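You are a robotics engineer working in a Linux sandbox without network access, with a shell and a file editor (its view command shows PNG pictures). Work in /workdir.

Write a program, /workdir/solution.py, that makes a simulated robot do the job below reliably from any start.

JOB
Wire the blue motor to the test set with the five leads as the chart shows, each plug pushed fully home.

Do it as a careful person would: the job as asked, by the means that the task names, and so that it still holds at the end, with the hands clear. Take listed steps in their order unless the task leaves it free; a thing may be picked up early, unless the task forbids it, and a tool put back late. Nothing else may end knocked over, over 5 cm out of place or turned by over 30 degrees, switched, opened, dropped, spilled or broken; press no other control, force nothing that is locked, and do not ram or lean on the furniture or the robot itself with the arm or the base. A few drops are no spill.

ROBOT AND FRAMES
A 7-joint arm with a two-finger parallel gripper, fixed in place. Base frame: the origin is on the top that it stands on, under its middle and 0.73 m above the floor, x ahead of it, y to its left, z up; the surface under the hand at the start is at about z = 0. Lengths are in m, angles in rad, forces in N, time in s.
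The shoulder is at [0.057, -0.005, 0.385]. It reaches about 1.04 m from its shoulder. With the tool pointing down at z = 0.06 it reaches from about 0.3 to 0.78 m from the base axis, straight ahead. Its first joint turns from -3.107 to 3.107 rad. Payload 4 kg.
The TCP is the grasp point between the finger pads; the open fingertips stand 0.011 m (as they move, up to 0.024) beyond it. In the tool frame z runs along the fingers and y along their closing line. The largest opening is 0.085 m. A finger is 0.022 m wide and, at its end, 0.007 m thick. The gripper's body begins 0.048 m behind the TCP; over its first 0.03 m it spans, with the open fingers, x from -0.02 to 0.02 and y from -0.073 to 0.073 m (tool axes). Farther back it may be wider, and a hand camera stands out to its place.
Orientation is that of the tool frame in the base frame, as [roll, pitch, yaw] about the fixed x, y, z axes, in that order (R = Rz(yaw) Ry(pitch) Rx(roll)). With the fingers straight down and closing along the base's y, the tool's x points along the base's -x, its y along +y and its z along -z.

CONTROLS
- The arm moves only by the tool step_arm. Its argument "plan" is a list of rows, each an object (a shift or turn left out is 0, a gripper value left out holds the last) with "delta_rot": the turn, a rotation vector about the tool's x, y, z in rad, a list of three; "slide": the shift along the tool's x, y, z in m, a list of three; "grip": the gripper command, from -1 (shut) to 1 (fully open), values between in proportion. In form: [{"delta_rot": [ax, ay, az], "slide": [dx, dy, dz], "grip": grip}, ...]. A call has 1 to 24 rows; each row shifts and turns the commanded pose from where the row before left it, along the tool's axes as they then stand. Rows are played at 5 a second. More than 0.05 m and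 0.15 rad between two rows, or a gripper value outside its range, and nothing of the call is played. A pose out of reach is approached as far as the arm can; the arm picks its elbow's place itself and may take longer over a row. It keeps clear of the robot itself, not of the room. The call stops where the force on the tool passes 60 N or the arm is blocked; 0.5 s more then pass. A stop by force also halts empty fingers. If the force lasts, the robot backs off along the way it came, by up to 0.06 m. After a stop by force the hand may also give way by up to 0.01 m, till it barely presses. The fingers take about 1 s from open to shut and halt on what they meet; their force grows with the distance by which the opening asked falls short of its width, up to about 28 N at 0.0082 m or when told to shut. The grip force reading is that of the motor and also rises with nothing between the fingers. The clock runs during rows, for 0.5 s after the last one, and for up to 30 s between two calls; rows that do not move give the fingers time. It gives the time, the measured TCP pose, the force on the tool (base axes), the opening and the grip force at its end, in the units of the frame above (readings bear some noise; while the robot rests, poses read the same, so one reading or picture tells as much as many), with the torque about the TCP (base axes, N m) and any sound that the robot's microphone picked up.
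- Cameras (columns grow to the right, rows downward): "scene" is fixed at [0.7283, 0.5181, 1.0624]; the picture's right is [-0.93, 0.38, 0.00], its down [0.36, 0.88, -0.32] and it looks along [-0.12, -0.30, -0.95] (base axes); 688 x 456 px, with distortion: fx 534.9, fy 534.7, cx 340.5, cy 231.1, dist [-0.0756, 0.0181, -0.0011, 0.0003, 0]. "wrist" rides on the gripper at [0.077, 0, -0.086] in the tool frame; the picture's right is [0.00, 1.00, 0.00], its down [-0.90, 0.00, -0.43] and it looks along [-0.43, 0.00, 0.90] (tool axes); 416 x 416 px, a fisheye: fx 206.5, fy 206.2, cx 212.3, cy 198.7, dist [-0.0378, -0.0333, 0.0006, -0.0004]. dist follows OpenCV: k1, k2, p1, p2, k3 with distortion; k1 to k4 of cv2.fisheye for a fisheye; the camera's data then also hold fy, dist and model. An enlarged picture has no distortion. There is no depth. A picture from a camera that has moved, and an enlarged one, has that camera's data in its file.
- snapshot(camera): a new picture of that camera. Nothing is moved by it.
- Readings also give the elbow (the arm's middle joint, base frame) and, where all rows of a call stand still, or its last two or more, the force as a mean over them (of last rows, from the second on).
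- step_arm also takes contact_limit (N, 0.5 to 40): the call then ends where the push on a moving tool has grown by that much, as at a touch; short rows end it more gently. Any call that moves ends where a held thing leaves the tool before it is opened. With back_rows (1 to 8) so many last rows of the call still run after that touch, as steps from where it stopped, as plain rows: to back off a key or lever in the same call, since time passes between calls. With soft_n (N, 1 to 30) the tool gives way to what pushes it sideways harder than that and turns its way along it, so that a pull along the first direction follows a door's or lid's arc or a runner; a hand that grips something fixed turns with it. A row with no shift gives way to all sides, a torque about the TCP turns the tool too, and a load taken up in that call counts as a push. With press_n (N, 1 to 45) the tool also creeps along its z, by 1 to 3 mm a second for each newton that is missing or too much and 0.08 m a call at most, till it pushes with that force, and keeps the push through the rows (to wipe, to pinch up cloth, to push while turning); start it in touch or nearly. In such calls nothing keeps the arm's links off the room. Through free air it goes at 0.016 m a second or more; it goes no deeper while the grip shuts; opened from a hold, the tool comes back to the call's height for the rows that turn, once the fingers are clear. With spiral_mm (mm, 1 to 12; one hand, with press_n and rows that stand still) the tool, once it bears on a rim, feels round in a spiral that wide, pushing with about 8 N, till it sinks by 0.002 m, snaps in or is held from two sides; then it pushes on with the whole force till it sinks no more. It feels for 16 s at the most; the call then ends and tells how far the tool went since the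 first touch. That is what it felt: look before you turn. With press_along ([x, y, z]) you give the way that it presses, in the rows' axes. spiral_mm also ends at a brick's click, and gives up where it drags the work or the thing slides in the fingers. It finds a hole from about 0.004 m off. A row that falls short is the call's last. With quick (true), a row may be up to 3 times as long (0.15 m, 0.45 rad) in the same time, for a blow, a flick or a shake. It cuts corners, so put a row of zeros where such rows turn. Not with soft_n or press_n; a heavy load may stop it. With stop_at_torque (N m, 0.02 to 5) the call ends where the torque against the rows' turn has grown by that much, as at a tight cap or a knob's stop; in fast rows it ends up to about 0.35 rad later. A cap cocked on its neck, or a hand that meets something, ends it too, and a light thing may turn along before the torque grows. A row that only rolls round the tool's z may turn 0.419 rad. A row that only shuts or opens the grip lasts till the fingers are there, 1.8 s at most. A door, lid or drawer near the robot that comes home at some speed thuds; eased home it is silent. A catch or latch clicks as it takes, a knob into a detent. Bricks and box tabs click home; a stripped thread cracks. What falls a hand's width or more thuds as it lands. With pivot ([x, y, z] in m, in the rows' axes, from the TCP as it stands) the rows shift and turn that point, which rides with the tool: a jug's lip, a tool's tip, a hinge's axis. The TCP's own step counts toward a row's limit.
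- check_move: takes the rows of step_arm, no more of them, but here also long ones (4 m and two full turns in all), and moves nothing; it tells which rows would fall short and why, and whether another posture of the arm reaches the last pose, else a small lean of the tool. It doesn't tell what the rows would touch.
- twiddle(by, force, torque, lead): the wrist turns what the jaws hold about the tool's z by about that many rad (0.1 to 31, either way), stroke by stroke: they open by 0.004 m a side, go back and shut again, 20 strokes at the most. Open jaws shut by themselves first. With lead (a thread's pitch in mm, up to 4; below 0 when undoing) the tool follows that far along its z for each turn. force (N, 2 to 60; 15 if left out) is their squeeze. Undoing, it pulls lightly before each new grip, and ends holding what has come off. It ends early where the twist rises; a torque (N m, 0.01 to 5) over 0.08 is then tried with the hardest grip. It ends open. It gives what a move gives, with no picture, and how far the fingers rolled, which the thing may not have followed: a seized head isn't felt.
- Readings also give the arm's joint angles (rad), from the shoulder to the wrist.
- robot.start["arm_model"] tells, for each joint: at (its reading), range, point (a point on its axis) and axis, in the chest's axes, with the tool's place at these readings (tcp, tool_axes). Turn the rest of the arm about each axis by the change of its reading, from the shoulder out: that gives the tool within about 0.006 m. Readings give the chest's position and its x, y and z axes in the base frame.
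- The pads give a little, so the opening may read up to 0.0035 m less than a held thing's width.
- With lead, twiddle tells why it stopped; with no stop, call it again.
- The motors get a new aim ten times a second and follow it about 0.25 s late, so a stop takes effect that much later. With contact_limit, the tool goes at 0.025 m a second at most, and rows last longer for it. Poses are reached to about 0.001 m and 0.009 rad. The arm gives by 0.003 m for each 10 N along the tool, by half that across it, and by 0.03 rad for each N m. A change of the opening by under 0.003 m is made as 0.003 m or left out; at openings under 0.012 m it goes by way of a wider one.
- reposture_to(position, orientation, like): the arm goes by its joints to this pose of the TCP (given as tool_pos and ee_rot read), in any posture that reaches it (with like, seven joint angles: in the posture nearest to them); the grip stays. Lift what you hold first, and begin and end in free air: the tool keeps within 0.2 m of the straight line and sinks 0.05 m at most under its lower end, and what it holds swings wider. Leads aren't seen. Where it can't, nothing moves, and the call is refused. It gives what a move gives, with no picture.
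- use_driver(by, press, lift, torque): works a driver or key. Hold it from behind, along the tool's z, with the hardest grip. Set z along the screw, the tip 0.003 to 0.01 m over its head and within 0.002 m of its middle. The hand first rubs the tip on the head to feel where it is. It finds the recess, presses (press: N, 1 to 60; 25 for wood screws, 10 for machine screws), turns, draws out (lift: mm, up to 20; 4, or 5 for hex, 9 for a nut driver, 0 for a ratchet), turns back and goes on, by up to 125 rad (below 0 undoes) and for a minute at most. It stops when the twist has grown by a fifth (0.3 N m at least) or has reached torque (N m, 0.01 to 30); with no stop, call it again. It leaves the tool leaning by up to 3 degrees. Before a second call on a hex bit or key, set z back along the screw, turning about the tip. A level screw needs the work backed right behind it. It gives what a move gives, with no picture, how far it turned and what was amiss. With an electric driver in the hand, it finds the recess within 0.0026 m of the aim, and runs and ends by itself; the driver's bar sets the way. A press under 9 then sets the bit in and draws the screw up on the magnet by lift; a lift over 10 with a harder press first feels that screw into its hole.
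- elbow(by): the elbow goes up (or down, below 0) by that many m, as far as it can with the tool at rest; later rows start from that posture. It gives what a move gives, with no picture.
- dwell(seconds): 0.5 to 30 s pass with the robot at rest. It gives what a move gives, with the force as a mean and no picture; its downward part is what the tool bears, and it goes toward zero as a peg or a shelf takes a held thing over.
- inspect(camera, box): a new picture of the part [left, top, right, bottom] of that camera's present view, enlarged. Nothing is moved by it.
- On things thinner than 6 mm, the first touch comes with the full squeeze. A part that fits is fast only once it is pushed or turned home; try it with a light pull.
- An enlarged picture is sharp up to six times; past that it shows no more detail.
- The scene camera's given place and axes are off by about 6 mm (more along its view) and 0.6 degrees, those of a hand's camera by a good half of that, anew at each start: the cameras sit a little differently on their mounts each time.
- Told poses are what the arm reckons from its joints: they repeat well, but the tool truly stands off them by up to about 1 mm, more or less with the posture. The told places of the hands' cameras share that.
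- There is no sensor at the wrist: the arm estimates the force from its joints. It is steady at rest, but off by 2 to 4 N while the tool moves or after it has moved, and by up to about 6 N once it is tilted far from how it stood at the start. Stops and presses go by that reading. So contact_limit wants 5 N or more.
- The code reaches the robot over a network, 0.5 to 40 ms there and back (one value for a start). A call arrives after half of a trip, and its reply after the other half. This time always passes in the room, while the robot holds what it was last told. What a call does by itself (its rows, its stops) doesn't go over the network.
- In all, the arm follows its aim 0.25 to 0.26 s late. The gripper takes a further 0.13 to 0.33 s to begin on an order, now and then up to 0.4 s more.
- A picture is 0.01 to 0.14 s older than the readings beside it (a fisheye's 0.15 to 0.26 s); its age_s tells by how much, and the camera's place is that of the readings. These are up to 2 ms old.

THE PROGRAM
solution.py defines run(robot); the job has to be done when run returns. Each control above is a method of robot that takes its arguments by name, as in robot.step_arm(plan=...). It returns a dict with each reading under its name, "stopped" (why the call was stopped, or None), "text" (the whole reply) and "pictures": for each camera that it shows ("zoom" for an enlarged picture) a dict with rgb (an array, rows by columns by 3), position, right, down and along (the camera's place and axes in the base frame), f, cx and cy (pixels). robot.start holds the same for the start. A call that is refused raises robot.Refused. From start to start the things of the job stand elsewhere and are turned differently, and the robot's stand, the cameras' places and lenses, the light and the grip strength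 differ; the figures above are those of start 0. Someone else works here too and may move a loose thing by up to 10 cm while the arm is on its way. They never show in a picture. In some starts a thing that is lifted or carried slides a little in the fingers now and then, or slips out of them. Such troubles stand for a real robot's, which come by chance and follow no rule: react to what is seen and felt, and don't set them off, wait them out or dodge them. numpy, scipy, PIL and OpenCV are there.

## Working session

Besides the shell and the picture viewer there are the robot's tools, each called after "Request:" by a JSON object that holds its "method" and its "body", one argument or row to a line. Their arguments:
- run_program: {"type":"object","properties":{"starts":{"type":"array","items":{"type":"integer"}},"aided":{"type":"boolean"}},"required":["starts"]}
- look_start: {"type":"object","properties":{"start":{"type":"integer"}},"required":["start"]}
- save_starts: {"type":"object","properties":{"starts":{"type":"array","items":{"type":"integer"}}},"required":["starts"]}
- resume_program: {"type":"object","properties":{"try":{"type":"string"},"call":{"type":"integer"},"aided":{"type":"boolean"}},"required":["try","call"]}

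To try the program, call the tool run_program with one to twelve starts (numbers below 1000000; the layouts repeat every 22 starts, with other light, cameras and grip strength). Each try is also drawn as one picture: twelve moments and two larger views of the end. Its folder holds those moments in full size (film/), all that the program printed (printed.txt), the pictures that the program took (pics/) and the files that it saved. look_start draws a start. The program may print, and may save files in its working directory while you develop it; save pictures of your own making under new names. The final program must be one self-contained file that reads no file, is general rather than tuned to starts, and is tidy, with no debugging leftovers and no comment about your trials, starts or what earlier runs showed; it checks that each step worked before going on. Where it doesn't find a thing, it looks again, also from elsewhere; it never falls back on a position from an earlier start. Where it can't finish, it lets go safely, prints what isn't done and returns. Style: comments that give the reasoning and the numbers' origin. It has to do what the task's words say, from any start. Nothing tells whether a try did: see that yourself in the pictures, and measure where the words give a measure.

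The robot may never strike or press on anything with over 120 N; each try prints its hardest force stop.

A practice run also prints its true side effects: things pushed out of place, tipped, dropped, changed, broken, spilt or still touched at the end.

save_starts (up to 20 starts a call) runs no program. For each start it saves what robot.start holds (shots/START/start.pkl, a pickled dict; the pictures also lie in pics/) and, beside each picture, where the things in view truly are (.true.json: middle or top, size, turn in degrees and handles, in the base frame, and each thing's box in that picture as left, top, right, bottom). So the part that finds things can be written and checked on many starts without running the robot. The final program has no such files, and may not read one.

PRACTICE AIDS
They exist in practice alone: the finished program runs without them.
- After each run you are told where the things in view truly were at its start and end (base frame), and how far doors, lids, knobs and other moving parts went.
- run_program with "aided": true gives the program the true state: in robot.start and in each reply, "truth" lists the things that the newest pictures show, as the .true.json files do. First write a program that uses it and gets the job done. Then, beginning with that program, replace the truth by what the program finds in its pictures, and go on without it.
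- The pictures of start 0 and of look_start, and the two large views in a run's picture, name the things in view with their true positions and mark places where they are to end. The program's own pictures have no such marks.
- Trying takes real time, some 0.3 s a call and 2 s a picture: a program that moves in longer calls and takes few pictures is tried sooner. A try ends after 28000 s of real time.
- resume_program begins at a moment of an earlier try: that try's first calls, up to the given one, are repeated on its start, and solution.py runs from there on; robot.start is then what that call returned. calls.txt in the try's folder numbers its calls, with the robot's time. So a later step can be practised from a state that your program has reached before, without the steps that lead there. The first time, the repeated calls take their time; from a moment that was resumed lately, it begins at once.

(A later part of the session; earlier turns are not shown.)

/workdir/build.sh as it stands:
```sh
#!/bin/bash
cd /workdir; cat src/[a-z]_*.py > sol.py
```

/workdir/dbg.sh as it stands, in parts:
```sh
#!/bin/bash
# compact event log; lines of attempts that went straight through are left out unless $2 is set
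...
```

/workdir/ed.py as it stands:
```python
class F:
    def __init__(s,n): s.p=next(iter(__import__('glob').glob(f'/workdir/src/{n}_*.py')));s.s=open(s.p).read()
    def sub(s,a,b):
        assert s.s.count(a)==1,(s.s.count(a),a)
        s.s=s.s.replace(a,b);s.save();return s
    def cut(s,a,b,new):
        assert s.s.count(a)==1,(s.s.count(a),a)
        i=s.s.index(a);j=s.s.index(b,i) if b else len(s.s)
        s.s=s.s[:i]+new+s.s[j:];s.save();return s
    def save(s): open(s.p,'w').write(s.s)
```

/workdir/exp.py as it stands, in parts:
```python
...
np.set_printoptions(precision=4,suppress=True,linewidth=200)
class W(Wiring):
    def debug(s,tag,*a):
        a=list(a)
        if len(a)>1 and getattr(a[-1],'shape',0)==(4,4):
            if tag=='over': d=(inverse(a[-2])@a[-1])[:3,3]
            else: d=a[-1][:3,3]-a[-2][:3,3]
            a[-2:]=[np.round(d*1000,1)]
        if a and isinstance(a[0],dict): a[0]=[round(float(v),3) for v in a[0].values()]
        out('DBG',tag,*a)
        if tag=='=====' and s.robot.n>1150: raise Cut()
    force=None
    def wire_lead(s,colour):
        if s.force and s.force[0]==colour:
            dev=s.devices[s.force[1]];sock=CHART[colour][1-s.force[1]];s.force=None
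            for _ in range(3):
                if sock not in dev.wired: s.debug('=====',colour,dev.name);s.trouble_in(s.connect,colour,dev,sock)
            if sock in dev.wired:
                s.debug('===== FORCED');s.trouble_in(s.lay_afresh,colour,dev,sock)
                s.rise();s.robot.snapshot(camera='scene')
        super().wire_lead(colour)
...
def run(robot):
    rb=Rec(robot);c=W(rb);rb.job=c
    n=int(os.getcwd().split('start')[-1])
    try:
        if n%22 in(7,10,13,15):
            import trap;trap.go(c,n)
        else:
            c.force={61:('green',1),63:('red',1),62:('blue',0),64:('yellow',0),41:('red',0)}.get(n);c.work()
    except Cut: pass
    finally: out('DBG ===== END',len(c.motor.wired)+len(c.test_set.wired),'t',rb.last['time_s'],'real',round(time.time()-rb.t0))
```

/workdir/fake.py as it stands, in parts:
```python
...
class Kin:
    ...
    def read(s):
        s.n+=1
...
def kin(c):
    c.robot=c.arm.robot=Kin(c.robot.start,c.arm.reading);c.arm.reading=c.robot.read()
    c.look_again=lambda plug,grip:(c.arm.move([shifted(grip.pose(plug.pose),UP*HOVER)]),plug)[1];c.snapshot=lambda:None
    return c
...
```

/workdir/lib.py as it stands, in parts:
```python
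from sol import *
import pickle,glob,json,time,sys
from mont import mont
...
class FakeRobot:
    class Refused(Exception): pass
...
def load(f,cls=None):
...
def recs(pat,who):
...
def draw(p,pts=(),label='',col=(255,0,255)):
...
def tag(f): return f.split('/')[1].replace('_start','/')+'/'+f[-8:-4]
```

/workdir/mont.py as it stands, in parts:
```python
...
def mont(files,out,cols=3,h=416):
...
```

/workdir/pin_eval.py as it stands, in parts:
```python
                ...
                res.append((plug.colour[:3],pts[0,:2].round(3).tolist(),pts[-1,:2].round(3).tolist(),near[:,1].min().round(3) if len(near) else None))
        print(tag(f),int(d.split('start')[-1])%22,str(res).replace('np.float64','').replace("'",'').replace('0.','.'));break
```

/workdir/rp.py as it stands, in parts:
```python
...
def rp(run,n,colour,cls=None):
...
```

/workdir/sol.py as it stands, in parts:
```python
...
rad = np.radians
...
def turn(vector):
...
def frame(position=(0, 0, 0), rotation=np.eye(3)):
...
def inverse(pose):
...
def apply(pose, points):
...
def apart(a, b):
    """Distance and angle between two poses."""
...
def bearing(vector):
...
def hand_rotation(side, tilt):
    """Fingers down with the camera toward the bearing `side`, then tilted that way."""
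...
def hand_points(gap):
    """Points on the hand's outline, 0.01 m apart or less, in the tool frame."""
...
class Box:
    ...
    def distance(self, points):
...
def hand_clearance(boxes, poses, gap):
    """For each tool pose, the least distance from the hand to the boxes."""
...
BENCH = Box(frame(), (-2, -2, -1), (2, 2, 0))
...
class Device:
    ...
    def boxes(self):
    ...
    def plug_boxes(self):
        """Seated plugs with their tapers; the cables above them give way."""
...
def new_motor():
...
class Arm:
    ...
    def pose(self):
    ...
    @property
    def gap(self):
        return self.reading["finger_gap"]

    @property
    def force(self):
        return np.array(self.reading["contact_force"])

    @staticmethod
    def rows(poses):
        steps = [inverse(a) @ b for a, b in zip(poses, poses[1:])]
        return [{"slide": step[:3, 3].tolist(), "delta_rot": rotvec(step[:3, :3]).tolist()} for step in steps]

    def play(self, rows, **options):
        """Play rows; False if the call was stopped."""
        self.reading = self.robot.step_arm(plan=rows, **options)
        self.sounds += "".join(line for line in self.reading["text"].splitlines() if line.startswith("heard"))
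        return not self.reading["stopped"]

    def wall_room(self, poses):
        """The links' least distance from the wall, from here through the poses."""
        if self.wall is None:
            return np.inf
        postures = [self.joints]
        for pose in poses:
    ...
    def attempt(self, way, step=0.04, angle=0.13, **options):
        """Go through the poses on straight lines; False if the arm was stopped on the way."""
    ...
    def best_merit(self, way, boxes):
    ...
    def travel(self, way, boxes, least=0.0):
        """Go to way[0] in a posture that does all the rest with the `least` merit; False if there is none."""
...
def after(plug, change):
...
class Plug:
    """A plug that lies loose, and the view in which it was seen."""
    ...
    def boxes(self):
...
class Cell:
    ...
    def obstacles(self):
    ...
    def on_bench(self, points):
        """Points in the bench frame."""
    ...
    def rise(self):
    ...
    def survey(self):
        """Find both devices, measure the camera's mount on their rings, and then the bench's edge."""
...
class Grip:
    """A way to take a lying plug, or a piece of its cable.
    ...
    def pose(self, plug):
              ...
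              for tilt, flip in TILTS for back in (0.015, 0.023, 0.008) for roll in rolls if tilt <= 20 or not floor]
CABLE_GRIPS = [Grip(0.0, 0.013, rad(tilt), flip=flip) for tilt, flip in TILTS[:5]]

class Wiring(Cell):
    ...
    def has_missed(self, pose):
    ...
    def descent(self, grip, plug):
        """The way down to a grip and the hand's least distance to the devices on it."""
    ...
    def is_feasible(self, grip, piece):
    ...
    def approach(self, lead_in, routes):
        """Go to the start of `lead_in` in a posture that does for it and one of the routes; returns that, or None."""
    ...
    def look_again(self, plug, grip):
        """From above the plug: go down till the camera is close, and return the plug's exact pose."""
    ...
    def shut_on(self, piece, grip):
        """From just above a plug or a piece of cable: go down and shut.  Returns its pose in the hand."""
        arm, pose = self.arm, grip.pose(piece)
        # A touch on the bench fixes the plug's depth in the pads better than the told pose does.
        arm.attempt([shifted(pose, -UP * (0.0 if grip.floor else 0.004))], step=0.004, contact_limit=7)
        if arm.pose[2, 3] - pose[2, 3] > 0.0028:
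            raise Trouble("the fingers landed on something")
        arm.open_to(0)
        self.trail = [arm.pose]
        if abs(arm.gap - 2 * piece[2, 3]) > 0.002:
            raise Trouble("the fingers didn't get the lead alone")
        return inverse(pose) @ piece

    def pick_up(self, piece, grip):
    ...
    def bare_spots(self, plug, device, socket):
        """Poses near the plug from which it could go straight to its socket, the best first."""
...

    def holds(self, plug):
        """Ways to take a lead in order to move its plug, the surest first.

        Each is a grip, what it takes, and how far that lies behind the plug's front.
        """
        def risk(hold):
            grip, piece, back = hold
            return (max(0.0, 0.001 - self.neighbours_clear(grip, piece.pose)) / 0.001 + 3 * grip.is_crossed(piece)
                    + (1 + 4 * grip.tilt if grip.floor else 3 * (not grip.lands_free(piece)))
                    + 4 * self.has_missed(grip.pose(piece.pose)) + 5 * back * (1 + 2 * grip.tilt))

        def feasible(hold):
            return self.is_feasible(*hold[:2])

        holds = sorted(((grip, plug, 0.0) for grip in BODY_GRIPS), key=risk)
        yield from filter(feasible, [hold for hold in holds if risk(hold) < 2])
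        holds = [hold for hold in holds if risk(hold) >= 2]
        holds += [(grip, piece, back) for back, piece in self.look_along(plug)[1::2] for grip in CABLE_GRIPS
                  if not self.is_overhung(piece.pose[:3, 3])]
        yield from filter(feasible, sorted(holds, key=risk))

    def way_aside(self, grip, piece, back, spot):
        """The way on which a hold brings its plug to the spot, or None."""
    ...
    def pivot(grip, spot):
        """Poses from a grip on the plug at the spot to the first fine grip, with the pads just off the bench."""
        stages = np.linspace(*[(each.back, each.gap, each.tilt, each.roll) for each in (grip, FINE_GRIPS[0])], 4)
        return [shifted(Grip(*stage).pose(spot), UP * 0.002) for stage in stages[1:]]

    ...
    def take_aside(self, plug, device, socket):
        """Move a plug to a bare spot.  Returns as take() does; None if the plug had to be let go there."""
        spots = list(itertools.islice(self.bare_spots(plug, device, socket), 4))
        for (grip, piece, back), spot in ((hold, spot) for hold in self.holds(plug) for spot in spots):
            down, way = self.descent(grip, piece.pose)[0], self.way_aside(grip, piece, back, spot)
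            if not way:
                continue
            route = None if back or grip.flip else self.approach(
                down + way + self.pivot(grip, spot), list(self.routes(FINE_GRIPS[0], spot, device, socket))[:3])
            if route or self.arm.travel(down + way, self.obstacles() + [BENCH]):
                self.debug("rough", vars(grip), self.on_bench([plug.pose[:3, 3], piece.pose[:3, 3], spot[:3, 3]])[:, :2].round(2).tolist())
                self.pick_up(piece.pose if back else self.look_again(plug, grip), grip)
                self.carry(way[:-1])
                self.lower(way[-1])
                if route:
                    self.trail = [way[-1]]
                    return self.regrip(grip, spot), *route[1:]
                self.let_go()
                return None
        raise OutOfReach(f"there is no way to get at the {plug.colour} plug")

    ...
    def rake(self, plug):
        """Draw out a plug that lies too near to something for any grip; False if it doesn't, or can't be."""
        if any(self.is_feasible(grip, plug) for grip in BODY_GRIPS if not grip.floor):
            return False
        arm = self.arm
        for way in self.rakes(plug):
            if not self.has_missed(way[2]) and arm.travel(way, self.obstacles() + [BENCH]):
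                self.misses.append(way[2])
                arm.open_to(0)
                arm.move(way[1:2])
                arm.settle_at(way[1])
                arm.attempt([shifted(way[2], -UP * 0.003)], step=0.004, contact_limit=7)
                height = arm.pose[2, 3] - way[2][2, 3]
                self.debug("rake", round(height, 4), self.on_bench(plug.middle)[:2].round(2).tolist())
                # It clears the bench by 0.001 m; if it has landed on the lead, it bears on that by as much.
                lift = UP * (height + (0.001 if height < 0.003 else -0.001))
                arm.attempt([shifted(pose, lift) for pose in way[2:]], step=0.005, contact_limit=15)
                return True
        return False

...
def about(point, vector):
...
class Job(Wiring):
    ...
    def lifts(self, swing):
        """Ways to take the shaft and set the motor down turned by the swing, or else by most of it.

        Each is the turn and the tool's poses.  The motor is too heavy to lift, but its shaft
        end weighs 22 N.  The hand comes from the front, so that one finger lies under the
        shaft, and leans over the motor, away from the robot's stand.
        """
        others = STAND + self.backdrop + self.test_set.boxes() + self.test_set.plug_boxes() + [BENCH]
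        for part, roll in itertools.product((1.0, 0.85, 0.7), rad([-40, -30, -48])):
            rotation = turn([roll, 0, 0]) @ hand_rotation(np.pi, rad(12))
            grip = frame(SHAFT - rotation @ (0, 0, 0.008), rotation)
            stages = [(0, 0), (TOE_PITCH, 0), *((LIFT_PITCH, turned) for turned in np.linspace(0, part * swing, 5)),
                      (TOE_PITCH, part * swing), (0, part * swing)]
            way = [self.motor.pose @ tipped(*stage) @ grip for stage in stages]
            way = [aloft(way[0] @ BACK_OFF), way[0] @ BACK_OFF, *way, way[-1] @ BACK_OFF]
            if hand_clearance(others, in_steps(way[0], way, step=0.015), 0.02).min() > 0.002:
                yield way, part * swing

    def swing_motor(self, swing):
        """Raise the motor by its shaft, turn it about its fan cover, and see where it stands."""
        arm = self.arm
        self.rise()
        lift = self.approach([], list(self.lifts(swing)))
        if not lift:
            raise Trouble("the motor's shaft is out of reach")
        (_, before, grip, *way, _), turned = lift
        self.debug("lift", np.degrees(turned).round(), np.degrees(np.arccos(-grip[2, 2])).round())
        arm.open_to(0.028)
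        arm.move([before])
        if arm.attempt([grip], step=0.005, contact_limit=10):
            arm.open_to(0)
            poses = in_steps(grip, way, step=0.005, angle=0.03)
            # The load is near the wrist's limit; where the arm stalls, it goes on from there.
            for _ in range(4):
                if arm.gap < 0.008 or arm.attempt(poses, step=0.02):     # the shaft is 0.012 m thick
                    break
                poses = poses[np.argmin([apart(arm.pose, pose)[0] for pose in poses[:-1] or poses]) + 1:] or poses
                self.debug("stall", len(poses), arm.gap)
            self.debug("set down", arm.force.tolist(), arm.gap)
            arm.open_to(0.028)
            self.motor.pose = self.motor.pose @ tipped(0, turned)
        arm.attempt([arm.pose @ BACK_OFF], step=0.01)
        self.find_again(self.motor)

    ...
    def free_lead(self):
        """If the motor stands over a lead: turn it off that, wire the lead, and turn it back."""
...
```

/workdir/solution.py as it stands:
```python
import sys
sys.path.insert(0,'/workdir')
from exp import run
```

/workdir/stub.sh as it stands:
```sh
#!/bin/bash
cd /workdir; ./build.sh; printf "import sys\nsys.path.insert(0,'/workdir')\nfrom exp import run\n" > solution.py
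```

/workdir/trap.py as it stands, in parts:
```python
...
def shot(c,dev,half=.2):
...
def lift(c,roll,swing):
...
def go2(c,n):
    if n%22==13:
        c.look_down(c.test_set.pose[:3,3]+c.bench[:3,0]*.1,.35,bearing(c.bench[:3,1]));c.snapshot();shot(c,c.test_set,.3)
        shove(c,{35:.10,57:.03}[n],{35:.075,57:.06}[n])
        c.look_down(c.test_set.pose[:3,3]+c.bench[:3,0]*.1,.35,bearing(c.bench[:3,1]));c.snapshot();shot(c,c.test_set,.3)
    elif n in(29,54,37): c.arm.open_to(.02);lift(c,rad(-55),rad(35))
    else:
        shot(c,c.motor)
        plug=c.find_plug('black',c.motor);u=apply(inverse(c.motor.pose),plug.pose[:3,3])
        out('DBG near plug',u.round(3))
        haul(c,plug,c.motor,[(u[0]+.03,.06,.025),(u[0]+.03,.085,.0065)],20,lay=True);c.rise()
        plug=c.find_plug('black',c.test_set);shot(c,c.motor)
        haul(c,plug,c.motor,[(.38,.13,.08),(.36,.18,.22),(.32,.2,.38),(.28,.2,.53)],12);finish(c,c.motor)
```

```bash
cd /workdir; python - <<'EOF'
from ed import F
f=F('f')
f.sub('''        lift = self.approach([], list(self.lifts(swing)))
''','''        lift = next((lift for lift in self.lifts(swing) if arm.travel(lift[0], self.obstacles() + [BENCH])), None)
''')
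f.sub('''arm.attempt(poses, step=0.02):''','''arm.attempt(poses, step=0.008):''')
f.sub('''                poses = poses[np.argmin([apart(arm.pose, pose)[0] for pose in poses[:-1] or poses]) + 1:] or poses
''','''                poses = poses[np.argmin([apart(arm.pose, pose)[0] for pose in poses]):]
''')
s=open('exp.py').read()
s=s.replace("class W(Wiring)","class W(Job)").replace("""        if tag=='=====' and""","""        if tag=='=====' and a and a[0]=='turn': import trap;s.rise();trap.shot(s,s.motor,.25)
        if tag=='=====' and""")
s=s.replace("""        if n%22 in(7,10,13,15):
            import trap;trap.go(c,n)
""","""        if n%22==13:
            import trap;trap.go(c,n)
        elif n%22 in(7,10,15) and n<80:
            c.survey();c.free_lead();c.rise()
""")
open('exp.py','w').write(s)
EOF
./stub.sh
```

```text
(no output)
```

Request:
{"method": "run_program", "body": {
  "starts": [29,54,37],
  "aided": true
}}

```text
start 29: the program ran to its end; ended at 1602 s after 1182 calls; force stops 0; side effects: none; picture: runs/024_start29/film.png
truly, at the start (base frame, m): red test lead middle [0.451, 0.414, 0.002]; red plug middle [0.757, 0.432, 0.006], turned 85.0 degrees; red plug middle [0.145, 0.396, 0.006], turned 67.0 degrees; black test lead middle [0.365, 0.294, 0.002]; black plug middle [0.673, 0.325, 0.006], turned 67.0 degrees; yellow test lead middle [0.486, 0.382, 0.005]; yellow plug middle [0.783, 0.37, 0.006], turned 85.0 degrees; yellow plug middle [0.203, 0.464, 0.006], turned -108.0 degrees; blue test lead middle [0.315, 0.355, 0.002]; blue plug middle [0.624, 0.361, 0.006], turned 51.0 degrees; blue plug middle [0.005, 0.348, 0.006], turned 77.0 degrees; green test lead middle [0.343, 0.432, 0.002]; green plug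 middle [0.652, 0.449, 0.006], turned 77.0 degrees; green plug middle [0.035, 0.414, 0.006], turned 84.0 degrees; wiring chart middle [0.686, -0.011, 0.133], turned -176.0 degrees; motor test set middle [0.55, 0.208, 0.035], turned -174.0 degrees
truly, at the end (base frame, m): red test lead middle [0.454, 0.414, 0.002]; red plug middle [0.762, 0.433, 0.006], turned -4.0 degrees; red plug middle [0.145, 0.396, 0.006], turned 48.0 degrees; black test lead middle [0.128, 0.285, 0.004]; black plug middle [0.344, 0.291, 0.006], turned 103.0 degrees; yellow test lead middle [0.486, 0.382, 0.005]; yellow plug middle [0.783, 0.37, 0.006], turned 85.0 degrees; yellow plug middle [0.203, 0.464, 0.006], turned -108.0 degrees; blue test lead middle [0.315, 0.355, 0.002]; blue plug middle [0.624, 0.361, 0.006], turned 51.0 degrees; blue plug middle [0.005, 0.348, 0.006], turned 33.0 degrees; green test lead middle [0.343, 0.432, 0.002]; green plug middle [0.652, 0.449, 0.006], turned 77.0 degrees; green plug middle [0.035, 0.414, 0.006], turned 84.0 degrees

start 54: the program ran to its end; ended at 1630 s after 1197 calls; force stops 0; side effects: none; picture: runs/024_start54/film.png
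truly, at the start (base frame, m): red test lead middle [0.62, 0.329, 0.004]; red plug middle [0.927, 0.304, 0.006], turned 81.0 degrees; red plug middle [0.315, 0.371, 0.006], turned 69.0 degrees; black test lead middle [0.481, 0.227, 0.002]; black plug middle [0.786, 0.277, 0.006], turned 70.0 degrees; black plug middle [0.175, 0.176, 0.006], turned 80.0 degrees; yellow test lead middle [0.491, 0.432, 0.002]; yellow plug middle [0.801, 0.436, 0.006], turned 63.0 degrees; yellow plug middle [0.182, 0.428, 0.006], turned 58.0 degrees; blue test lead middle [0.552, 0.35, 0.002]; blue plug middle [0.858, 0.371, 0.006], turned -87.0 degrees; blue plug middle [0.244, 0.338, 0.006], turned 66.0 degrees; green test lead middle [0.451, 0.333, 0.004]; green plug middle [0.754, 0.386, 0.007], turned -169.0 degrees; green plug middle [0.146, 0.29, 0.006], turned 96.0 degrees; blue motor middle [0.376, 0.194, 0.069], turned -175.0 degrees
truly, at the end (base frame, m): red test lead middle [0.62, 0.329, 0.004]; red plug middle [0.927, 0.304, 0.006], turned 81.0 degrees; red plug middle [0.315, 0.371, 0.006], turned 69.0 degrees; black test lead middle [0.309, 0.27, 0.058]; black plug middle [0.356, 0.211, 0.149], turned -85.0 degrees; yellow test lead middle [0.491, 0.432, 0.002]; yellow plug middle [0.801, 0.436, 0.006], turned 63.0 degrees; yellow plug middle [0.182, 0.428, 0.006], turned 58.0 degrees; blue test lead middle [0.552, 0.35, 0.002]; blue plug middle [0.858, 0.371, 0.006], turned 42.0 degrees; blue plug middle [0.244, 0.338, 0.006], turned 10.0 degrees; green test lead middle [0.451, 0.333, 0.004]; green plug middle [0.754, 0.386, 0.007], turned -168.0 degrees; green plug middle [0.145, 0.29, 0.006], turned 91.0 degrees; blue motor middle [0.376, 0.194, 0.069],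 turned -175.0 degrees; motor test set middle [0.663, 0.153, 0.035], turned -172.0 degrees

start 37: the program ran to its end; ended at 1190 s after 662 calls; force stops 0; side effects: none; picture: runs/024_start37/film.png
truly, at the start (base frame, m): red test lead middle [0.605, 0.305, 0.002]; red plug middle [0.914, 0.29, 0.006], turned 55.0 degrees; red plug middle [0.295, 0.32, 0.006], turned 44.0 degrees; black test lead middle [0.512, 0.173, 0.002]; black plug middle [0.813, 0.231, 0.006], turned 92.0 degrees; black plug middle [0.212, 0.106, 0.006], turned 102.0 degrees; yellow test lead middle [0.498, 0.389, 0.002]; yellow plug middle [0.808, 0.39, 0.006], turned 63.0 degrees; yellow plug middle [0.189, 0.388, 0.006], turned 58.0 degrees; blue test lead middle [0.448, 0.287, 0.002]; blue plug middle [0.755, 0.262, 0.006], turned -30.0 degrees; blue plug middle [0.139, 0.288, 0.006], turned 78.0 degrees; green test lead middle [0.489, 0.344, 0.002]; green plug middle [0.798, 0.344, 0.006], turned 77.0 degrees; green plug middle [0.179, 0.343, 0.006], turned 78.0 degrees; blue motor middle [0.384, 0.135, 0.069], turned -178.0 degrees
truly, at the end (base frame, m): red test lead middle [0.606, 0.307, 0.002]; red plug middle [0.916, 0.29, 0.006], turned 26.0 degrees; red plug middle [0.296, 0.32, 0.006], turned 39.0 degrees; black test lead middle [0.596, 0.191, 0.017]; black plug middle [0.752, 0.288, 0.007], turned -128.0 degrees; black plug middle [0.302, 0.143, 0.008], turned 8.0 degrees; yellow test lead middle [0.498, 0.389, 0.002]; yellow plug middle [0.808, 0.39, 0.006], turned 63.0 degrees; yellow plug middle [0.189, 0.388, 0.006], turned 58.0 degrees; blue test lead middle [0.447, 0.287, 0.002]; blue plug middle [0.753, 0.258, 0.006],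 turned -66.0 degrees; blue plug middle [0.139, 0.288, 0.006], turned 82.0 degrees; green test lead middle [0.489, 0.344, 0.002]; green plug middle [0.798, 0.344, 0.006], turned 77.0 degrees; green plug middle [0.179, 0.343, 0.006], turned 78.0 degrees; motor test set middle [0.671, 0.116, 0.035], turned -177.0 degrees
```

```bash
cd /workdir; for s in 29 54 37; do ./dbg.sh 024_start$s all | cut -c1-230 | head -14; echo; done
```

```text
## 024_start29
[90] turn 42.0 [.2661 .2567 .1379]; lift 42.0 32.0;
[115] turn 42.0 [.2661 .2565 .1382]; lift 42.0 32.0;
[143] turn 42.0 [.2663 .2565 .1379]; lift 42.0 32.0;
[171] black set; !! there is no way to get at the black plug;
[188] black motor; rake -.0 [-.49,-.25];
[212] black motor; rough[-.51,-.2];
[240] black motor; rough[-.51,-.12];
[267] black motor; over -.6 5.7; hop 7.5; push T -9.4;
[313] black set; !! no loose black plug is to be seen; afresh; drawn T [.2,.0,.3] .0128; over .2 5.9; hop 7.3; push T -10.1; !! the black lead is caught;
[413] black set; !! there is no way to get at the black plug; afresh; drawn T [-1.8,-.6,-.8] .0128;
[478] black motor; !! no loose black plug is to be seen;
[560] black set; !! no loose black plug is to be seen;
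[626] black motor; !! no loose black plug is to be seen;

## 024_start54
[85] turn 42.0 [.3765 .1941 .1382]; lift 42.0 41.0;
[108] turn 42.0 [.3764 .1944 .1381]; lift 42.0 41.0;
[136] turn 42.0 [.3766 .1945 .1377]; lift 42.0 41.0;
[164] black set; !! there is no way to get at the black plug;
[180] black motor; rough[-.48,-.29]; slip 10.1; slip 8.8; slip 7.1; slip 2.2; over -1.4 5.9; hop 5.8; push T -17.9;
[248] black set; !! no loose black plug is to be seen; afresh; drawn T [.8,.6,1.7] .0128; over 1.0 6.1; hop 5.7; push T -12.4; !! the black lead is caught;
[342] black set; !! there is no way to get at the black plug; afresh; drawn T [.8,.1,-1.0] .0128; over .2 6.1; hop 5.2; push T -12.4; !! the black lead is caught;
[391] black set; !! no loose black plug is to be seen; afresh; drawn T [.1,-1.6,-.6] .0128; over .7 6.6; hop 6.1; push T -15.6; !! the black lead is caught;
[486] black set; !! no loose black plug is to be seen; afresh; drawn T [-1.0,-.2,-1.7] .0128; over .0 6.9; hop 5.5; push T -12.1; !! the black lead is caught;
[568] black set; !! no loose black plug is to be seen; afresh; drawn T [.8,-1.6,-1.3] .0128; over -1.6 6.1; hop 7.5; push T -14.5; !! the black lead is caught;
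[665] black set; !! no loose black plug is to be seen; afresh; drawn T [-.3,-1.1,.8] .0128; over .0 6.1; hop 5.9; push T -16.3; !! the black lead is caught;
[752] black set; !! no loose black plug is to be seen; afresh; drawn T [-.6,-1.2,-1.4] .0128; over -.6 6.5; hop 5.8; push T -15.3; !! the black lead is caught;
[848] black set; !! no loose black plug is to be seen; afresh; drawn T [-1.4,-1.1,-1.9] .0128; over -1.9 6.3; hop 5.9; push T -11.3; !! the black lead is caught;

## 024_start37
[85] turn 42.0 [.3836 .1358 .1379]; lift 42.0 41.0;
[109] turn 42.0 [.3837 .1359 .138 ]; lift 42.0 41.0;
[137] turn 42.0 [.3837 .1358 .1381]; lift 42.0 41.0;
[165] black set; rough[.15,-.18]; !! the fingers landed on something;
[201] black set; rough[.12,-.11]; !! the arm stopped: stopped in row 7: the arm was blocked;
[229] black set; !! there is no way to get at the black plug;
[243] black motor; !! there is no way to get at the black plug;
[277] black set; rough[.07,-.12]; !! the fingers landed on something;
[331] black set; !! there is no way to get at the black plug;
[347] black motor; !! there is no way to get at the black plug;
[381] black set; !! there is no way to get at the black plug;
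[395] black motor; !! there is no way to get at the black plug;
[435] black set; !! there is no way to get at the black plug;
```

```bash
cd /workdir; for s in 29 54 37; do sed -n '/DBG lift/,$p' runs/024_start$s/log.txt | sed -n 2,6p | cut -c1-235; done; cat > t.py <<'EOF'
from lib import *
ims=[]
for s in (29,54,37):
    fs=list(recs(f'024_start{s}','find_plug'))[:2]
    for f in fs:
        c,p,d=load(f);ims.append(draw(p,label=tag(f)))
mont(ims,'v/m.png',6,330)
EOF
python t.py
```

```text
95 step t 122.8 p [0.1708, 0.2825, 0.2807] F [-0.7, 0.3, 1.1] gap 0.0284 q [1.0, 0.6, -0.2, 1.7, 0.1, 1.5, 1.8] rouble_in/swing_motor/open_to/play 
96 step t 124.5 p [0.1723, 0.2819, 0.1] F [-0.3, -0.5, 1.4] gap 0.0284 q [1.1, 0.9, -0.2, 1.8, 0.1, 1.0, 1.8] e_in/swing_motor/move/attempt/play 
97 step t 126.7 p [0.166, 0.2696, 0.0763] F [-0.5, 0.5, 0.7] gap 0.0284 q [1.1, 1.0, -0.2, 1.8, 0.1, 0.9, 1.7] rouble_in/swing_motor/attempt/play ['stopped in row 8: the force on the tool changed by as much as was asked; the com']
98 step t 128.3 p [0.1749, 0.2883, 0.1106] F [-0.2, -0.9, 0.4] gap 0.0284 q [1.1, 0.9, -0.2, 1.8, 0.1, 1.1, 1.8] rouble_in/swing_motor/attempt/play 
99 step t 130.0 p [0.1746, 0.2883, 0.2805] F [0.0, -0.7, -1.0] gap 0.0284 q [1.0, 0.6, -0.2, 1.7, 0.1, 1.5, 1.8] /look_down/go_to/rise/attempt/play 
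90 step t 96.9 p [0.2789, 0.2152, 0.2802] F [1.3, -0.5, -0.2] gap 0.0281 q [0.4, 0.9, -1.0, 1.6, 0.6, 1.8, 1.5] rouble_in/swing_motor/open_to/play 
91 step t 98.6 p [0.2786, 0.2166, 0.0953] F [0.8, -0.2, -0.2] gap 0.0281 q [0.5, 1.2, -0.8, 1.7, 0.8, 1.5, 1.4] e_in/swing_motor/move/attempt/play 
92 step t 101.0 p [0.2756, 0.1968, 0.0728] F [1.4, 0.2, -0.6] gap 0.0281 q [0.5, 1.3, -0.8, 1.7, 0.9, 1.4, 1.4] rouble_in/swing_motor/attempt/play ['stopped in row 9: the force on the tool changed by as much as was asked; the com']
93 step t 102.3 p [0.2811, 0.2226, 0.1035] F [1.1, -1.9, -2.5] gap 0.0281 q [0.5, 1.2, -0.8, 1.6, 0.8, 1.5, 1.4] rouble_in/swing_motor/attempt/play 
94 step t 103.9 p [0.2808, 0.2218, 0.2805] F [1.2, 0.0, -2.5] gap 0.0281 q [0.5, 0.9, -1.0, 1.6, 0.6, 1.8, 1.5] /look_down/go_to/rise/attempt/play 
90 step t 101.2 p [0.2876, 0.1621, 0.2807] F [0.2, 0.0, -0.9] gap 0.0281 q [0.3, 0.9, -1.1, 1.7, 0.6, 1.8, 1.5] rouble_in/swing_motor/open_to/play 
91 step t 102.8 p [0.2867, 0.162, 0.0949] F [-1.1, -0.1, -0.4] gap 0.0281 q [0.4, 1.2, -0.9, 1.8, 0.9, 1.5, 1.4] e_in/swing_motor/move/attempt/play 
92 step t 105.0 p [0.2816, 0.1433, 0.071] F [0.3, 1.4, -1.8] gap 0.0281 q [0.4, 1.3, -0.8, 1.8, 0.9, 1.4, 1.3] rouble_in/swing_motor/attempt/play ['stopped in row 8: the force on the tool changed by as much as was asked; the com']
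93 step t 106.5 p [0.2896, 0.1676, 0.1019] F [1.0, -0.8, -2.2] gap 0.0281 q [0.4, 1.2, -0.9, 1.8, 0.9, 1.5, 1.4] rouble_in/swing_motor/attempt/play 
94 step t 108.0 p [0.2887, 0.1676, 0.281] F [0.4, -0.9, -2.0] gap 0.0281 q [0.3, 0.9, -1.1, 1.7, 0.6, 1.8, 1.5] /look_down/go_to/rise/attempt/play 
```

View /workdir/v/m.png

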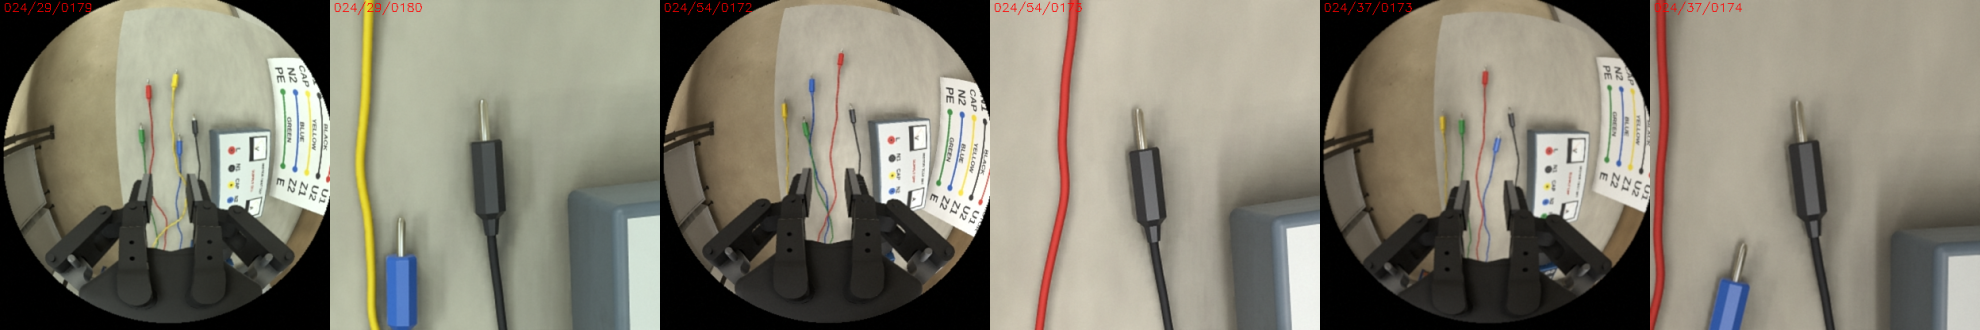

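```bash
cd /workdir; cat > t.py <<'EOF'
from fake import *
m=new_motor();m.pose=np.eye(4)
def own(g,gap):
    P=apply(g,hand_points(gap));r=np.hypot(P[:,1],P[:,2]+.0785)
    body=np.maximum.reduce([r-.058,-.079-P[:,0],((r-.04)*.018-(P[:,0]+.079)*.016)/.024])
    return int(1000*m.boxes()[0].distance(P).min()),int(1000*body.min())
for depth in(.008,.014):
  for flip in(0,1):
    for lean in(0,6,12,18):
        print(depth,flip,lean,[own(frame(SHAFT-R@(0,0,depth),R),.012) for roll in(-30,-40,-45,-50,-55,-60) for R in [turn([rad(roll),0,0])@hand_rotation(np.pi*(1-flip),rad(lean)*(1-2*flip))]])
for s,n in((29,171),(54,164),(37,165)):
    c,plug=rp(f'024_start{s}',n,'black');kin(c)
    print(s,c.on_bench(plug.middle).round(2),'spots',[c.on_bench(x[:3,3])[:2].round(2).tolist() for x in itertools.islice(c.bare_spots(plug,c.test_set,'N1'),4)],'feas',sum(c.is_feasible(g,plug) for g in BODY_GRIPS[:24]),c.on_bench([c.motor.pose[:3,3],c.test_set.pose[:3,3]]).round(2).tolist())
EOF
python t.py
```

```text
0.008 0 0 [(1, 10), (3, 10), (4, 10), (11, 10), (17, 10), (23, 10)]
0.008 0 6 [(-2, 7), (-1, 7), (0, 7), (6, 7), (12, 7), (17, 7)]
0.008 0 12 [(-6, 3), (-5, 3), (-5, 3), (1, 3), (6, 3), (8, 3)]
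0.008 0 18 [(-13, -1), (-10, -1), (-10, -1), (-5, -1), (0, -1), (0, -1)]
0.008 1 0 [(1, 10), (3, 10), (10, 10), (16, 10), (22, 10), (25, 10)]
0.008 1 6 [(-4, 7), (-3, 7), (2, 7), (8, 7), (13, 7), (17, 7)]
0.008 1 12 [(-14, 3), (-11, 3), (-5, 3), (0, 3), (3, 3), (8, 3)]
0.008 1 18 [(-19, -1), (-16, -1), (-12, -1), (-8, -1), (-5, -1), (-2, -1)]
0.014 0 0 [(7, 10), (9, 10), (10, 10), (15, 10), (22, 10), (26, 10)]
0.014 0 6 [(1, 6), (2, 6), (4, 6), (11, 6), (17, 6), (17, 6)]
0.014 0 12 [(-2, 2), (-1, 2), (0, 2), (5, 2), (9, 2), (9, 2)]
0.014 0 18 [(-8, -1), (-7, -1), (-6, -1), (0, -1), (1, -1), (1, -1)]
0.014 1 0 [(7, 10), (9, 10), (14, 10), (21, 10), (25, 10), (25, 10)]
0.014 1 6 [(-1, 6), (0, 6), (6, 6), (12, 6), (17, 6), (17, 6)]
0.014 1 12 [(-9, 2), (-7, 2), (-1, 2), (3, 2), (8, 2), (9, 2)]
0.014 1 18 [(-19, -1), (-15, -1), (-10, -1), (-6, -1), (-1, -1), (1, -1)]
29 [ 0.11 -0.19  0.01] spots [[0.15, -0.18], [0.05, -0.12], [0.16, -0.11], [0.19, -0.18]] feas 0 [[-0.29, -0.26, 0.14], [-0.0, -0.31, 0.07]]
54 [ 0.13 -0.19  0.01] spots [[0.1, -0.19], [0.11, -0.12], [0.14, -0.19], [0.15, -0.13]] feas 0 [[-0.27, -0.27, 0.14], [0.01, -0.31, 0.07]]
37 [ 0.14 -0.19  0.01] spots [[0.12, -0.11], [0.16, -0.17], [0.07, -0.11], [0.03, -0.12]] feas 0 [[-0.29, -0.28, 0.14], [-0.0, -0.3, 0.07]]
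```

```bash
cd /workdir; cat > t.py <<'EOF'
from fake import *
for s,n in((29,171),(54,164),(37,165)):
    c,plug=rp(f'024_start{s}',n,'black');kin(c)
    print(apply(inverse(c.test_set.pose),plug.pose[:3,3]).round(3),np.degrees(plug.yaw-bearing(c.test_set.pose[:3,0])).round())
    for g in BODY_GRIPS[:24:3]+BODY_GRIPS[24:36:6]+BODY_GRIPS[25:37:6]:
        way,room=c.descent(g,plug.pose);print((int(np.degrees(g.tilt)),int(g.flip),int(np.degrees(g.roll))),int(room*1000),round(float(c.arm.best_merit(way,c.obstacles()+[BENCH])),2),end=' | ')
    print()
    g=BODY_GRIPS[0];print([int(1000*hand_clearance([b],[g.pose(plug.pose)],g.gap)[0]) for b in c.obstacles()])
EOF
python t.py
```

```text
[ 0.144  0.103 -0.063] 0.0
(0, 0, 0) -5 0.56 | (20, 0, 0) -20 1.0 | (0, 1, 0) -5 0.55 | (20, 1, 0) 0 -inf | (35, 0, 0) -21 1.0 | (10, 0, 0) -14 1.0 | (48, 0, 0) -25 0.76 | (35, 1, 0) 0 -inf | (0, 0, 12) -6 1.0 | (20, 0, 12) -19 1.0 | (0, 0, -12) -1 -inf | (20, 0, -12) -6 1.0 | 
[486, 648, 156, 379, 288, 232, 234, 306, 432, -5]
[ 0.15   0.104 -0.063] 2.0
(0, 0, 0) 1 -inf | (20, 0, 0) -12 1.0 | (0, 1, 0) 1 -inf | (20, 1, 0) 6 -inf | (35, 0, 0) -20 1.0 | (10, 0, 0) -8 -inf | (48, 0, 0) -25 0.74 | (35, 1, 0) 5 -inf | (0, 0, 12) 0 -inf | (20, 0, 12) -15 1.0 | (0, 0, -12) 1 -inf | (20, 0, -12) -6 0.79 | 
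[591, 754, 159, 382, 296, 241, 241, 315, 439, 1]
[ 0.158  0.108 -0.062] 7.0
(0, 0, 0) 12 -inf | (20, 0, 0) -3 0.99 | (0, 1, 0) 12 -inf | (20, 1, 0) 15 -inf | (35, 0, 0) -13 1.0 | (10, 0, 0) 1 -inf | (48, 0, 0) -24 0.71 | (35, 1, 0) 12 -inf | (0, 0, 12) 11 -inf | (20, 0, 12) -4 1.0 | (0, 0, -12) 12 -inf | (20, 0, -12) 1 0.71 | 
[614, 775, 161, 384, 315, 259, 260, 331, 458, 12]
```

```bash
cd /workdir; python - <<'EOF'
from ed import F
e=F('e')
e.sub('''CABLE_GRIPS = [''','''# Turned by 30 degrees to the plug, the pads need 0.03 m between them; they turn it straight as they shut.
ASKEW, ASKEW_GRIPS = rad(30), [Grip(0.015, 0.035, rad(tilt), flip=flip) for tilt, flip in TILTS[:6]]
CABLE_GRIPS = [''')
e.sub('''    def holds(self, plug):
        """Ways to take a lead in order to move its plug, the surest first.

        Each is a grip, what it takes, and how far that lies behind the plug's front.
        """
''','''    @staticmethod
    def body_holds(plug):
        """Ways to take a plug: each is a grip, what it takes, and how far that lies behind the plug's front."""
        turned = [Plug(plug.colour, after(plug.pose, np.eye(6)[3] * yaw), plug.likeness, plug.view) for yaw in (ASKEW, -ASKEW)]
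        return [(grip, plug, 0.0) for grip in BODY_GRIPS] + [(grip, piece, 0.0) for grip in ASKEW_GRIPS for piece in turned]

    def holds(self, plug):
        """Ways to take a lead in order to move its plug, the surest first."""
''')
e.sub('''                    + 4 * self.has_missed(grip.pose(piece.pose)) + 5 * back * (1 + 2 * grip.tilt))''',
'''                    + 4 * self.has_missed(grip.pose(piece.pose)) + 5 * back * (1 + 2 * grip.tilt)
                    + 1.5 * (grip in ASKEW_GRIPS))''')
e.sub('''sorted(((grip, plug, 0.0) for grip in BODY_GRIPS), key=risk)''','''sorted(self.body_holds(plug), key=risk)''')
e.sub('''self.pick_up(piece.pose if back else self.look_again(plug, grip), grip)''','''self.pick_up(self.look_again(plug, grip) if piece is plug else piece.pose, grip)''')
e.sub('''any(self.is_feasible(grip, plug) for grip in BODY_GRIPS if not grip.floor)''','''any(self.is_feasible(grip, piece) for grip, piece, _ in self.body_holds(plug) if not grip.floor)''')
f=F('f')
f.cut('''        others = STAND''','''            stages =''','''        others = STAND + self.backdrop + self.test_set.boxes() + self.test_set.plug_boxes() + [BENCH]
        # Roll toward the front and lean, in pairs that clear the terminal box by 0.004 m.
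        for part, (roll, lean) in itertools.product((1.0, 0.85, 0.7), rad([(40, 0), (45, 6), (50, 12)])):
            rotation = turn([-roll, 0, 0]) @ hand_rotation(np.pi, lean)
            grip = frame(SHAFT - rotation @ (0, 0, TIP_Z - 0.01), rotation)
''')
s=open('fake.py').read().replace("*HOVER)]),plug)[1]","*HOVER)]),plug.pose)[1]");open('fake.py','w').write(s)
EOF
./stub.sh; cat > t.py <<'EOF'
from fake import *
for s,n in((29,171),(54,164),(37,165)):
    c,plug=rp(f'024_start{s}',n,'black');kin(c)
    print([(int(np.degrees(s)),int(np.degrees(np.arccos(-w[2][2,2]))),round(float(c.arm.best_merit(w,c.obstacles()+[BENCH])),2)) for w,s in c.lifts(SWING)])
    for g,p,_ in c.body_holds(plug)[-12:]:
        way,room=c.descent(g,p.pose);print((int(np.degrees(g.tilt)),int(g.flip),int(np.degrees(p.yaw-plug.yaw))),int(room*1000),round(float(c.arm.best_merit(way,c.obstacles()+[BENCH])),2),end=' | ')
    print()
EOF
python t.py
```

```text
[(35, 50, 0.63), (29, 50, 0.65)]
(0, 0, 29) 9 0.57 | (0, 0, -29) -15 0.56 | (20, 0, 29) -3 1.0 | (20, 0, -29) -13 1.0 | (0, 1, 29) 9 0.56 | (0, 1, -29) -15 0.56 | (20, 1, 29) 11 -inf | (20, 1, -29) -11 -inf | (35, 0, 29) -13 1.0 | (35, 0, -29) -10 1.0 | (10, 0, 29) 0 1.0 | (10, 0, -29) -13 1.0 | 
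[(42, 39, -inf), (42, 45, 0.42), (42, 51, 0.65), (35, 39, 0.29), (35, 45, 0.67), (35, 51, 0.63), (29, 39, 0.56), (29, 45, 0.88), (29, 51, 0.66)]
(0, 0, 29) 14 -inf | (0, 0, -29) -15 -inf | (20, 0, 29) -2 1.0 | (20, 0, -29) -13 0.61 | (0, 1, 29) 14 -inf | (0, 1, -29) -15 -inf | (20, 1, 29) 17 -inf | (20, 1, -29) -10 -inf | (35, 0, 29) -11 1.0 | (35, 0, -29) -10 1.0 | (10, 0, 29) 2 -inf | (10, 0, -29) -13 -inf | 
[(42, 39, -inf), (42, 45, -inf), (42, 50, 0.49), (35, 39, -inf), (35, 45, 0.36), (35, 50, 0.63), (29, 39, 0.24), (29, 45, 0.62), (29, 50, 0.66)]
(0, 0, 29) 24 -inf | (0, 0, -29) -12 -inf | (20, 0, 29) 4 0.84 | (20, 0, -29) -10 0.5 | (0, 1, 29) 24 -inf | (0, 1, -29) -12 -inf | (20, 1, 29) 27 -inf | (20, 1, -29) 0 -inf | (35, 0, 29) -6 1.0 | (35, 0, -29) -10 1.0 | (10, 0, 29) 12 -inf | (10, 0, -29) -12 -inf | 
```

```bash
cd /workdir; cat > t.py <<'EOF'
from fake import *
R={}
for s,n in((29,171),(54,164),(37,165)):
    c,plug=rp(f'024_start{s}',n,'black');kin(c)
    for yaw,gap in((0,.018),(15,.025),(30,.034),(42,.042),(-15,.025),(-30,.034)):
        for tilt,roll,back in itertools.product((15,20,35),(0,-12,-20,12),(.015,.008)):
            g=Grip(back,gap,rad(tilt),rad(roll));p=plug.pose@about(np.array([0,0,-back]),(rad(yaw),0,0))
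            way,room=c.descent(g,p)
            if room>.001: R.setdefault((yaw,tilt,roll,back),[]).append((s,int(room*1000),round(float(c.arm.best_merit(way,c.obstacles()+[BENCH])),1)))
for k,v in R.items():
    if sum(x[2]>0 for x in v)>=2: print(k,v)
EOF
python t.py
```

```text
(0, 20, -20, 0.015) [(29, 1, 1.0), (37, 4, 0.4)]
(0, 20, -20, 0.008) [(29, 1, 1.0), (37, 10, 0.2)]
(15, 15, -12, 0.008) [(29, 2, 1.0), (54, 8, 0.4), (37, 16, 0.3)]
(15, 15, -20, 0.015) [(29, 2, 1.0), (54, 6, 0.5), (37, 17, 0.5)]
(15, 15, -20, 0.008) [(29, 7, 1.0), (54, 13, 0.3), (37, 23, 0.2)]
(15, 20, -20, 0.008) [(29, 2, 1.0), (54, 9, 1.0), (37, 19, 0.9)]
(30, 15, -12, 0.015) [(29, 4, 1.0), (54, 10, 0.9), (37, 16, 0.7)]
(30, 15, -12, 0.008) [(29, 10, 1.0), (54, 13, 0.7), (37, 21, 0.6)]
(30, 15, -20, 0.015) [(29, 10, 1.0), (54, 15, 1.0), (37, 24, 0.9)]
(30, 15, -20, 0.008) [(29, 16, 1.0), (54, 22, 0.9), (37, 29, 0.8)]
(30, 20, -12, 0.008) [(29, 7, 1.0), (54, 8, 1.0), (37, 15, 1.0)]
(30, 20, -20, 0.015) [(29, 4, 1.0), (54, 10, 1.0), (37, 19, 1.0)]
(30, 20, -20, 0.008) [(29, 10, 1.0), (54, 16, 1.0), (37, 22, 1.0)]
(42, 15, -12, 0.015) [(29, 10, 1.0), (54, 13, 1.0), (37, 18, 0.8)]
(42, 15, -12, 0.008) [(29, 13, 1.0), (54, 16, 0.8), (37, 22, 0.7)]
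(42, 15, -20, 0.015) [(29, 16, 1.0), (54, 22, 1.0), (37, 28, 1.0)]
(42, 15, -20, 0.008) [(29, 22, 1.0), (54, 26, 1.0), (37, 28, 1.0)]
(42, 20, -12, 0.015) [(29, 6, 1.0), (54, 8, 1.0), (37, 12, 1.0)]
(42, 20, -12, 0.008) [(29, 8, 1.0), (54, 10, 1.0), (37, 16, 1.0)]
(42, 20, -20, 0.015) [(29, 10, 1.0), (54, 15, 1.0), (37, 18, 1.0)]
(42, 20, -20, 0.008) [(29, 16, 1.0), (54, 18, 1.0), (37, 19, 1.0)]
(-15, 35, -20, 0.015) [(29, 4, 1.0), (54, 3, 1.0), (37, 1, 1.0)]
(-15, 35, -20, 0.008) [(29, 4, 1.0), (54, 3, 1.0), (37, 2, 1.0)]
(15, 15, -12, 0.015) [(54, 2, 0.6), (37, 12, 0.5)]
(15, 20, -12, 0.008) [(54, 6, 1.0), (37, 12, 0.9)]
(15, 20, -20, 0.015) [(54, 2, 1.0), (37, 12, 1.0)]
(30, 20, -12, 0.015) [(54, 6, 1.0), (37, 10, 1.0)]
(42, 20, 0, 0.008) [(54, 2, 0.7), (37, 6, 0.4)]
```

```bash
cd /workdir; python - <<'EOF'
from ed import F
e=F('e')
e.cut('''# Turned by 30 degrees''','''CABLE_GRIPS = [''','''# A hand that stands askew to the plug gets past a corner.  The plug is then 0.028 m across,
# and the pads either turn it straight or hold it by its ends.
ASKEW = rad(30)
ASKEW_GRIPS = [Grip(0.012, 0.034, rad(tilt), rad(roll)) for roll in (0, 12, -12) for tilt in (0, 15, 30)]
''')
e.sub('''        if abs(arm.gap - 2 * piece[2, 3]) > 0.002:
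''','''        if not -0.002 < arm.gap - 2 * piece[2, 3] < (0.017 if grip in ASKEW_GRIPS else 0.002):
''')
e.sub('''None if back or grip.flip else self.approach(''','''None if piece is not plug or grip.flip else self.approach(''')
s=open('exp.py').read()
s=s.replace("c.survey();c.free_lead();c.rise()","c.cut=420;c.survey();c.free_lead();c.rise()").replace("s.robot.n>1150","s.robot.n>s.cut").replace("    force=None\n","    force=None;cut=1150\n")
open('exp.py','w').write(s)
EOF
./stub.sh; cat > t.py <<'EOF'
from fake import *
class J(Job):
    def debug(s,*a): print(*a)
for s,n in((29,171),(54,164),(37,165)):
    c,plug=rp(f'024_start{s}',n,'black',J);kin(c)
    t=time.time();print(c.rake(plug),c.take_aside(plug,c.test_set,'N1'),time.time()-t)
EOF
python t.py 2>&1 | sed 's/np.float64//g'
```

```text
rough {'back': 0.012, 'gap': 0.034, 'tilt': (0.0), 'roll': (0.0), 'flip': False, 'floor': 0.0} [[0.13, -0.19], [0.13, -0.18], [0.05, -0.12]]
False None 3.7138261795043945
Traceback (most recent call last):
  File "/workdir/t.py", line 6, in <module>
    t=time.time();print(c.rake(plug),c.take_aside(plug,c.test_set,'N1'),time.time()-t)
                                     ~~~~~~~~~~~~^^^^^^^^^^^^^^^^^^^^^^
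  File "/workdir/sol.py", line 1527, in take_aside
    raise OutOfReach(f"there is no way to get at the {plug.colour} plug")
sol.OutOfReach: there is no way to get at the black plug
```

```bash
cd /workdir; cat > t.py <<'EOF'
from fake import *
for s,n in((54,164),(37,165)):
    c,plug=rp(f'024_start{s}',n,'black');kin(c)
    spots=list(itertools.islice(c.bare_spots(plug,c.test_set,'N1'),4))
    for g,p,b in c.body_holds(plug)[-18:]:
        way,room=c.descent(g,p.pose)
        if room>0:
            ws=[c.way_aside(g,p,0,x) for x in spots]
            print((int(np.degrees(g.tilt)+.5),int(np.degrees(g.roll)),int(np.degrees(p.yaw-plug.yaw))),int(room*1000),round(float(c.arm.best_merit(way,c.obstacles()+[BENCH])),2),[w and round(float(c.arm.best_merit(way+w,c.obstacles()+[BENCH])),2) for w in ws])
    print([(c.on_bench(x[:3,3])[:2].round(2).tolist(),int(np.degrees(bearing(x[:3,2])-plug.yaw))) for x in spots])
EOF
python t.py 2>&1 | sed 's/np.float64//g'
```

```text
(0, 0, 29) 17 -inf [None, -inf, None, -inf]
(15, 0, 29) 0 0.48 [None, 0.48, None, 0.35]
(0, 12, 29) 18 -inf [None, -inf, None, -inf]
(15, 12, 29) 8 -inf [None, -inf, None, -inf]
(0, -12, 29) 18 -inf [None, -inf, None, -inf]
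(15, -12, 29) 12 0.82 [-inf, -inf, None, -inf]
[([0.1, -0.19], -40), ([0.11, -0.12], -10), ([0.14, -0.19], -40), ([0.15, -0.13], -10)]
(0, 0, 29) 26 -inf [-inf, None, -inf, -inf]
(15, 0, 29) 9 -inf [-inf, -inf, -inf, -inf]
(0, 12, 29) 27 -inf [-inf, None, -inf, -inf]
(15, 12, 29) 15 -inf [-inf, None, -inf, -inf]
(30, 12, 29) 0 1.0 [1.0, None, 1.0, 1.0]
(0, -12, 29) 27 -inf [-inf, -inf, -inf, -inf]
(0, -12, -29) 1 -inf [-inf, -inf, -inf, -inf]
(15, -12, 29) 18 0.68 [-inf, -inf, 0.68, 0.68]
(30, -12, 29) 2 1.0 [1.0, -inf, 1.0, 1.0]
[([0.12, -0.11], -9), ([0.16, -0.17], -39), ([0.07, -0.11], -9), ([0.03, -0.12], -9)]
```

```bash
cd /workdir; python - <<'EOF'
from ed import F
F('e').sub("for tilt in (0, 15, 30)]","for tilt in (0, 20, 12, 30)]")
EOF
./stub.sh; cat > t.py <<'EOF'
from fake import *
class J(Job):
    def debug(s,*a): print(*a)
for s,n in((29,171),(54,164),(37,165)):
    c,plug=rp(f'024_start{s}',n,'black',J);kin(c)
    t=time.time();print(c.rake(plug),c.take_aside(plug,c.test_set,'N1'),time.time()-t)
EOF
python t.py 2>&1 | sed 's/np.float64//g' | tail -7
```

```text
       [ 0.    ,  0.    ,  0.    ,  1.    ]]), array([[ 0.038 , -0.9986, -0.0377,  0.7104],
       [-0.7516, -0.0534,  0.6575,  0.1134],
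       [-0.6585,  0.0033, -0.7525,  0.2112],
       [ 0.    ,  0.    ,  0.    ,  1.    ]]), array([[ 0.038 , -0.9986, -0.0377,  0.7104],
       [-0.7516, -0.0534,  0.6575,  0.1134],
       [-0.6585,  0.0033, -0.7525,  0.1775],
       [ 0.    ,  0.    ,  0.    ,  1.    ]])]) 5.860780239105225
```

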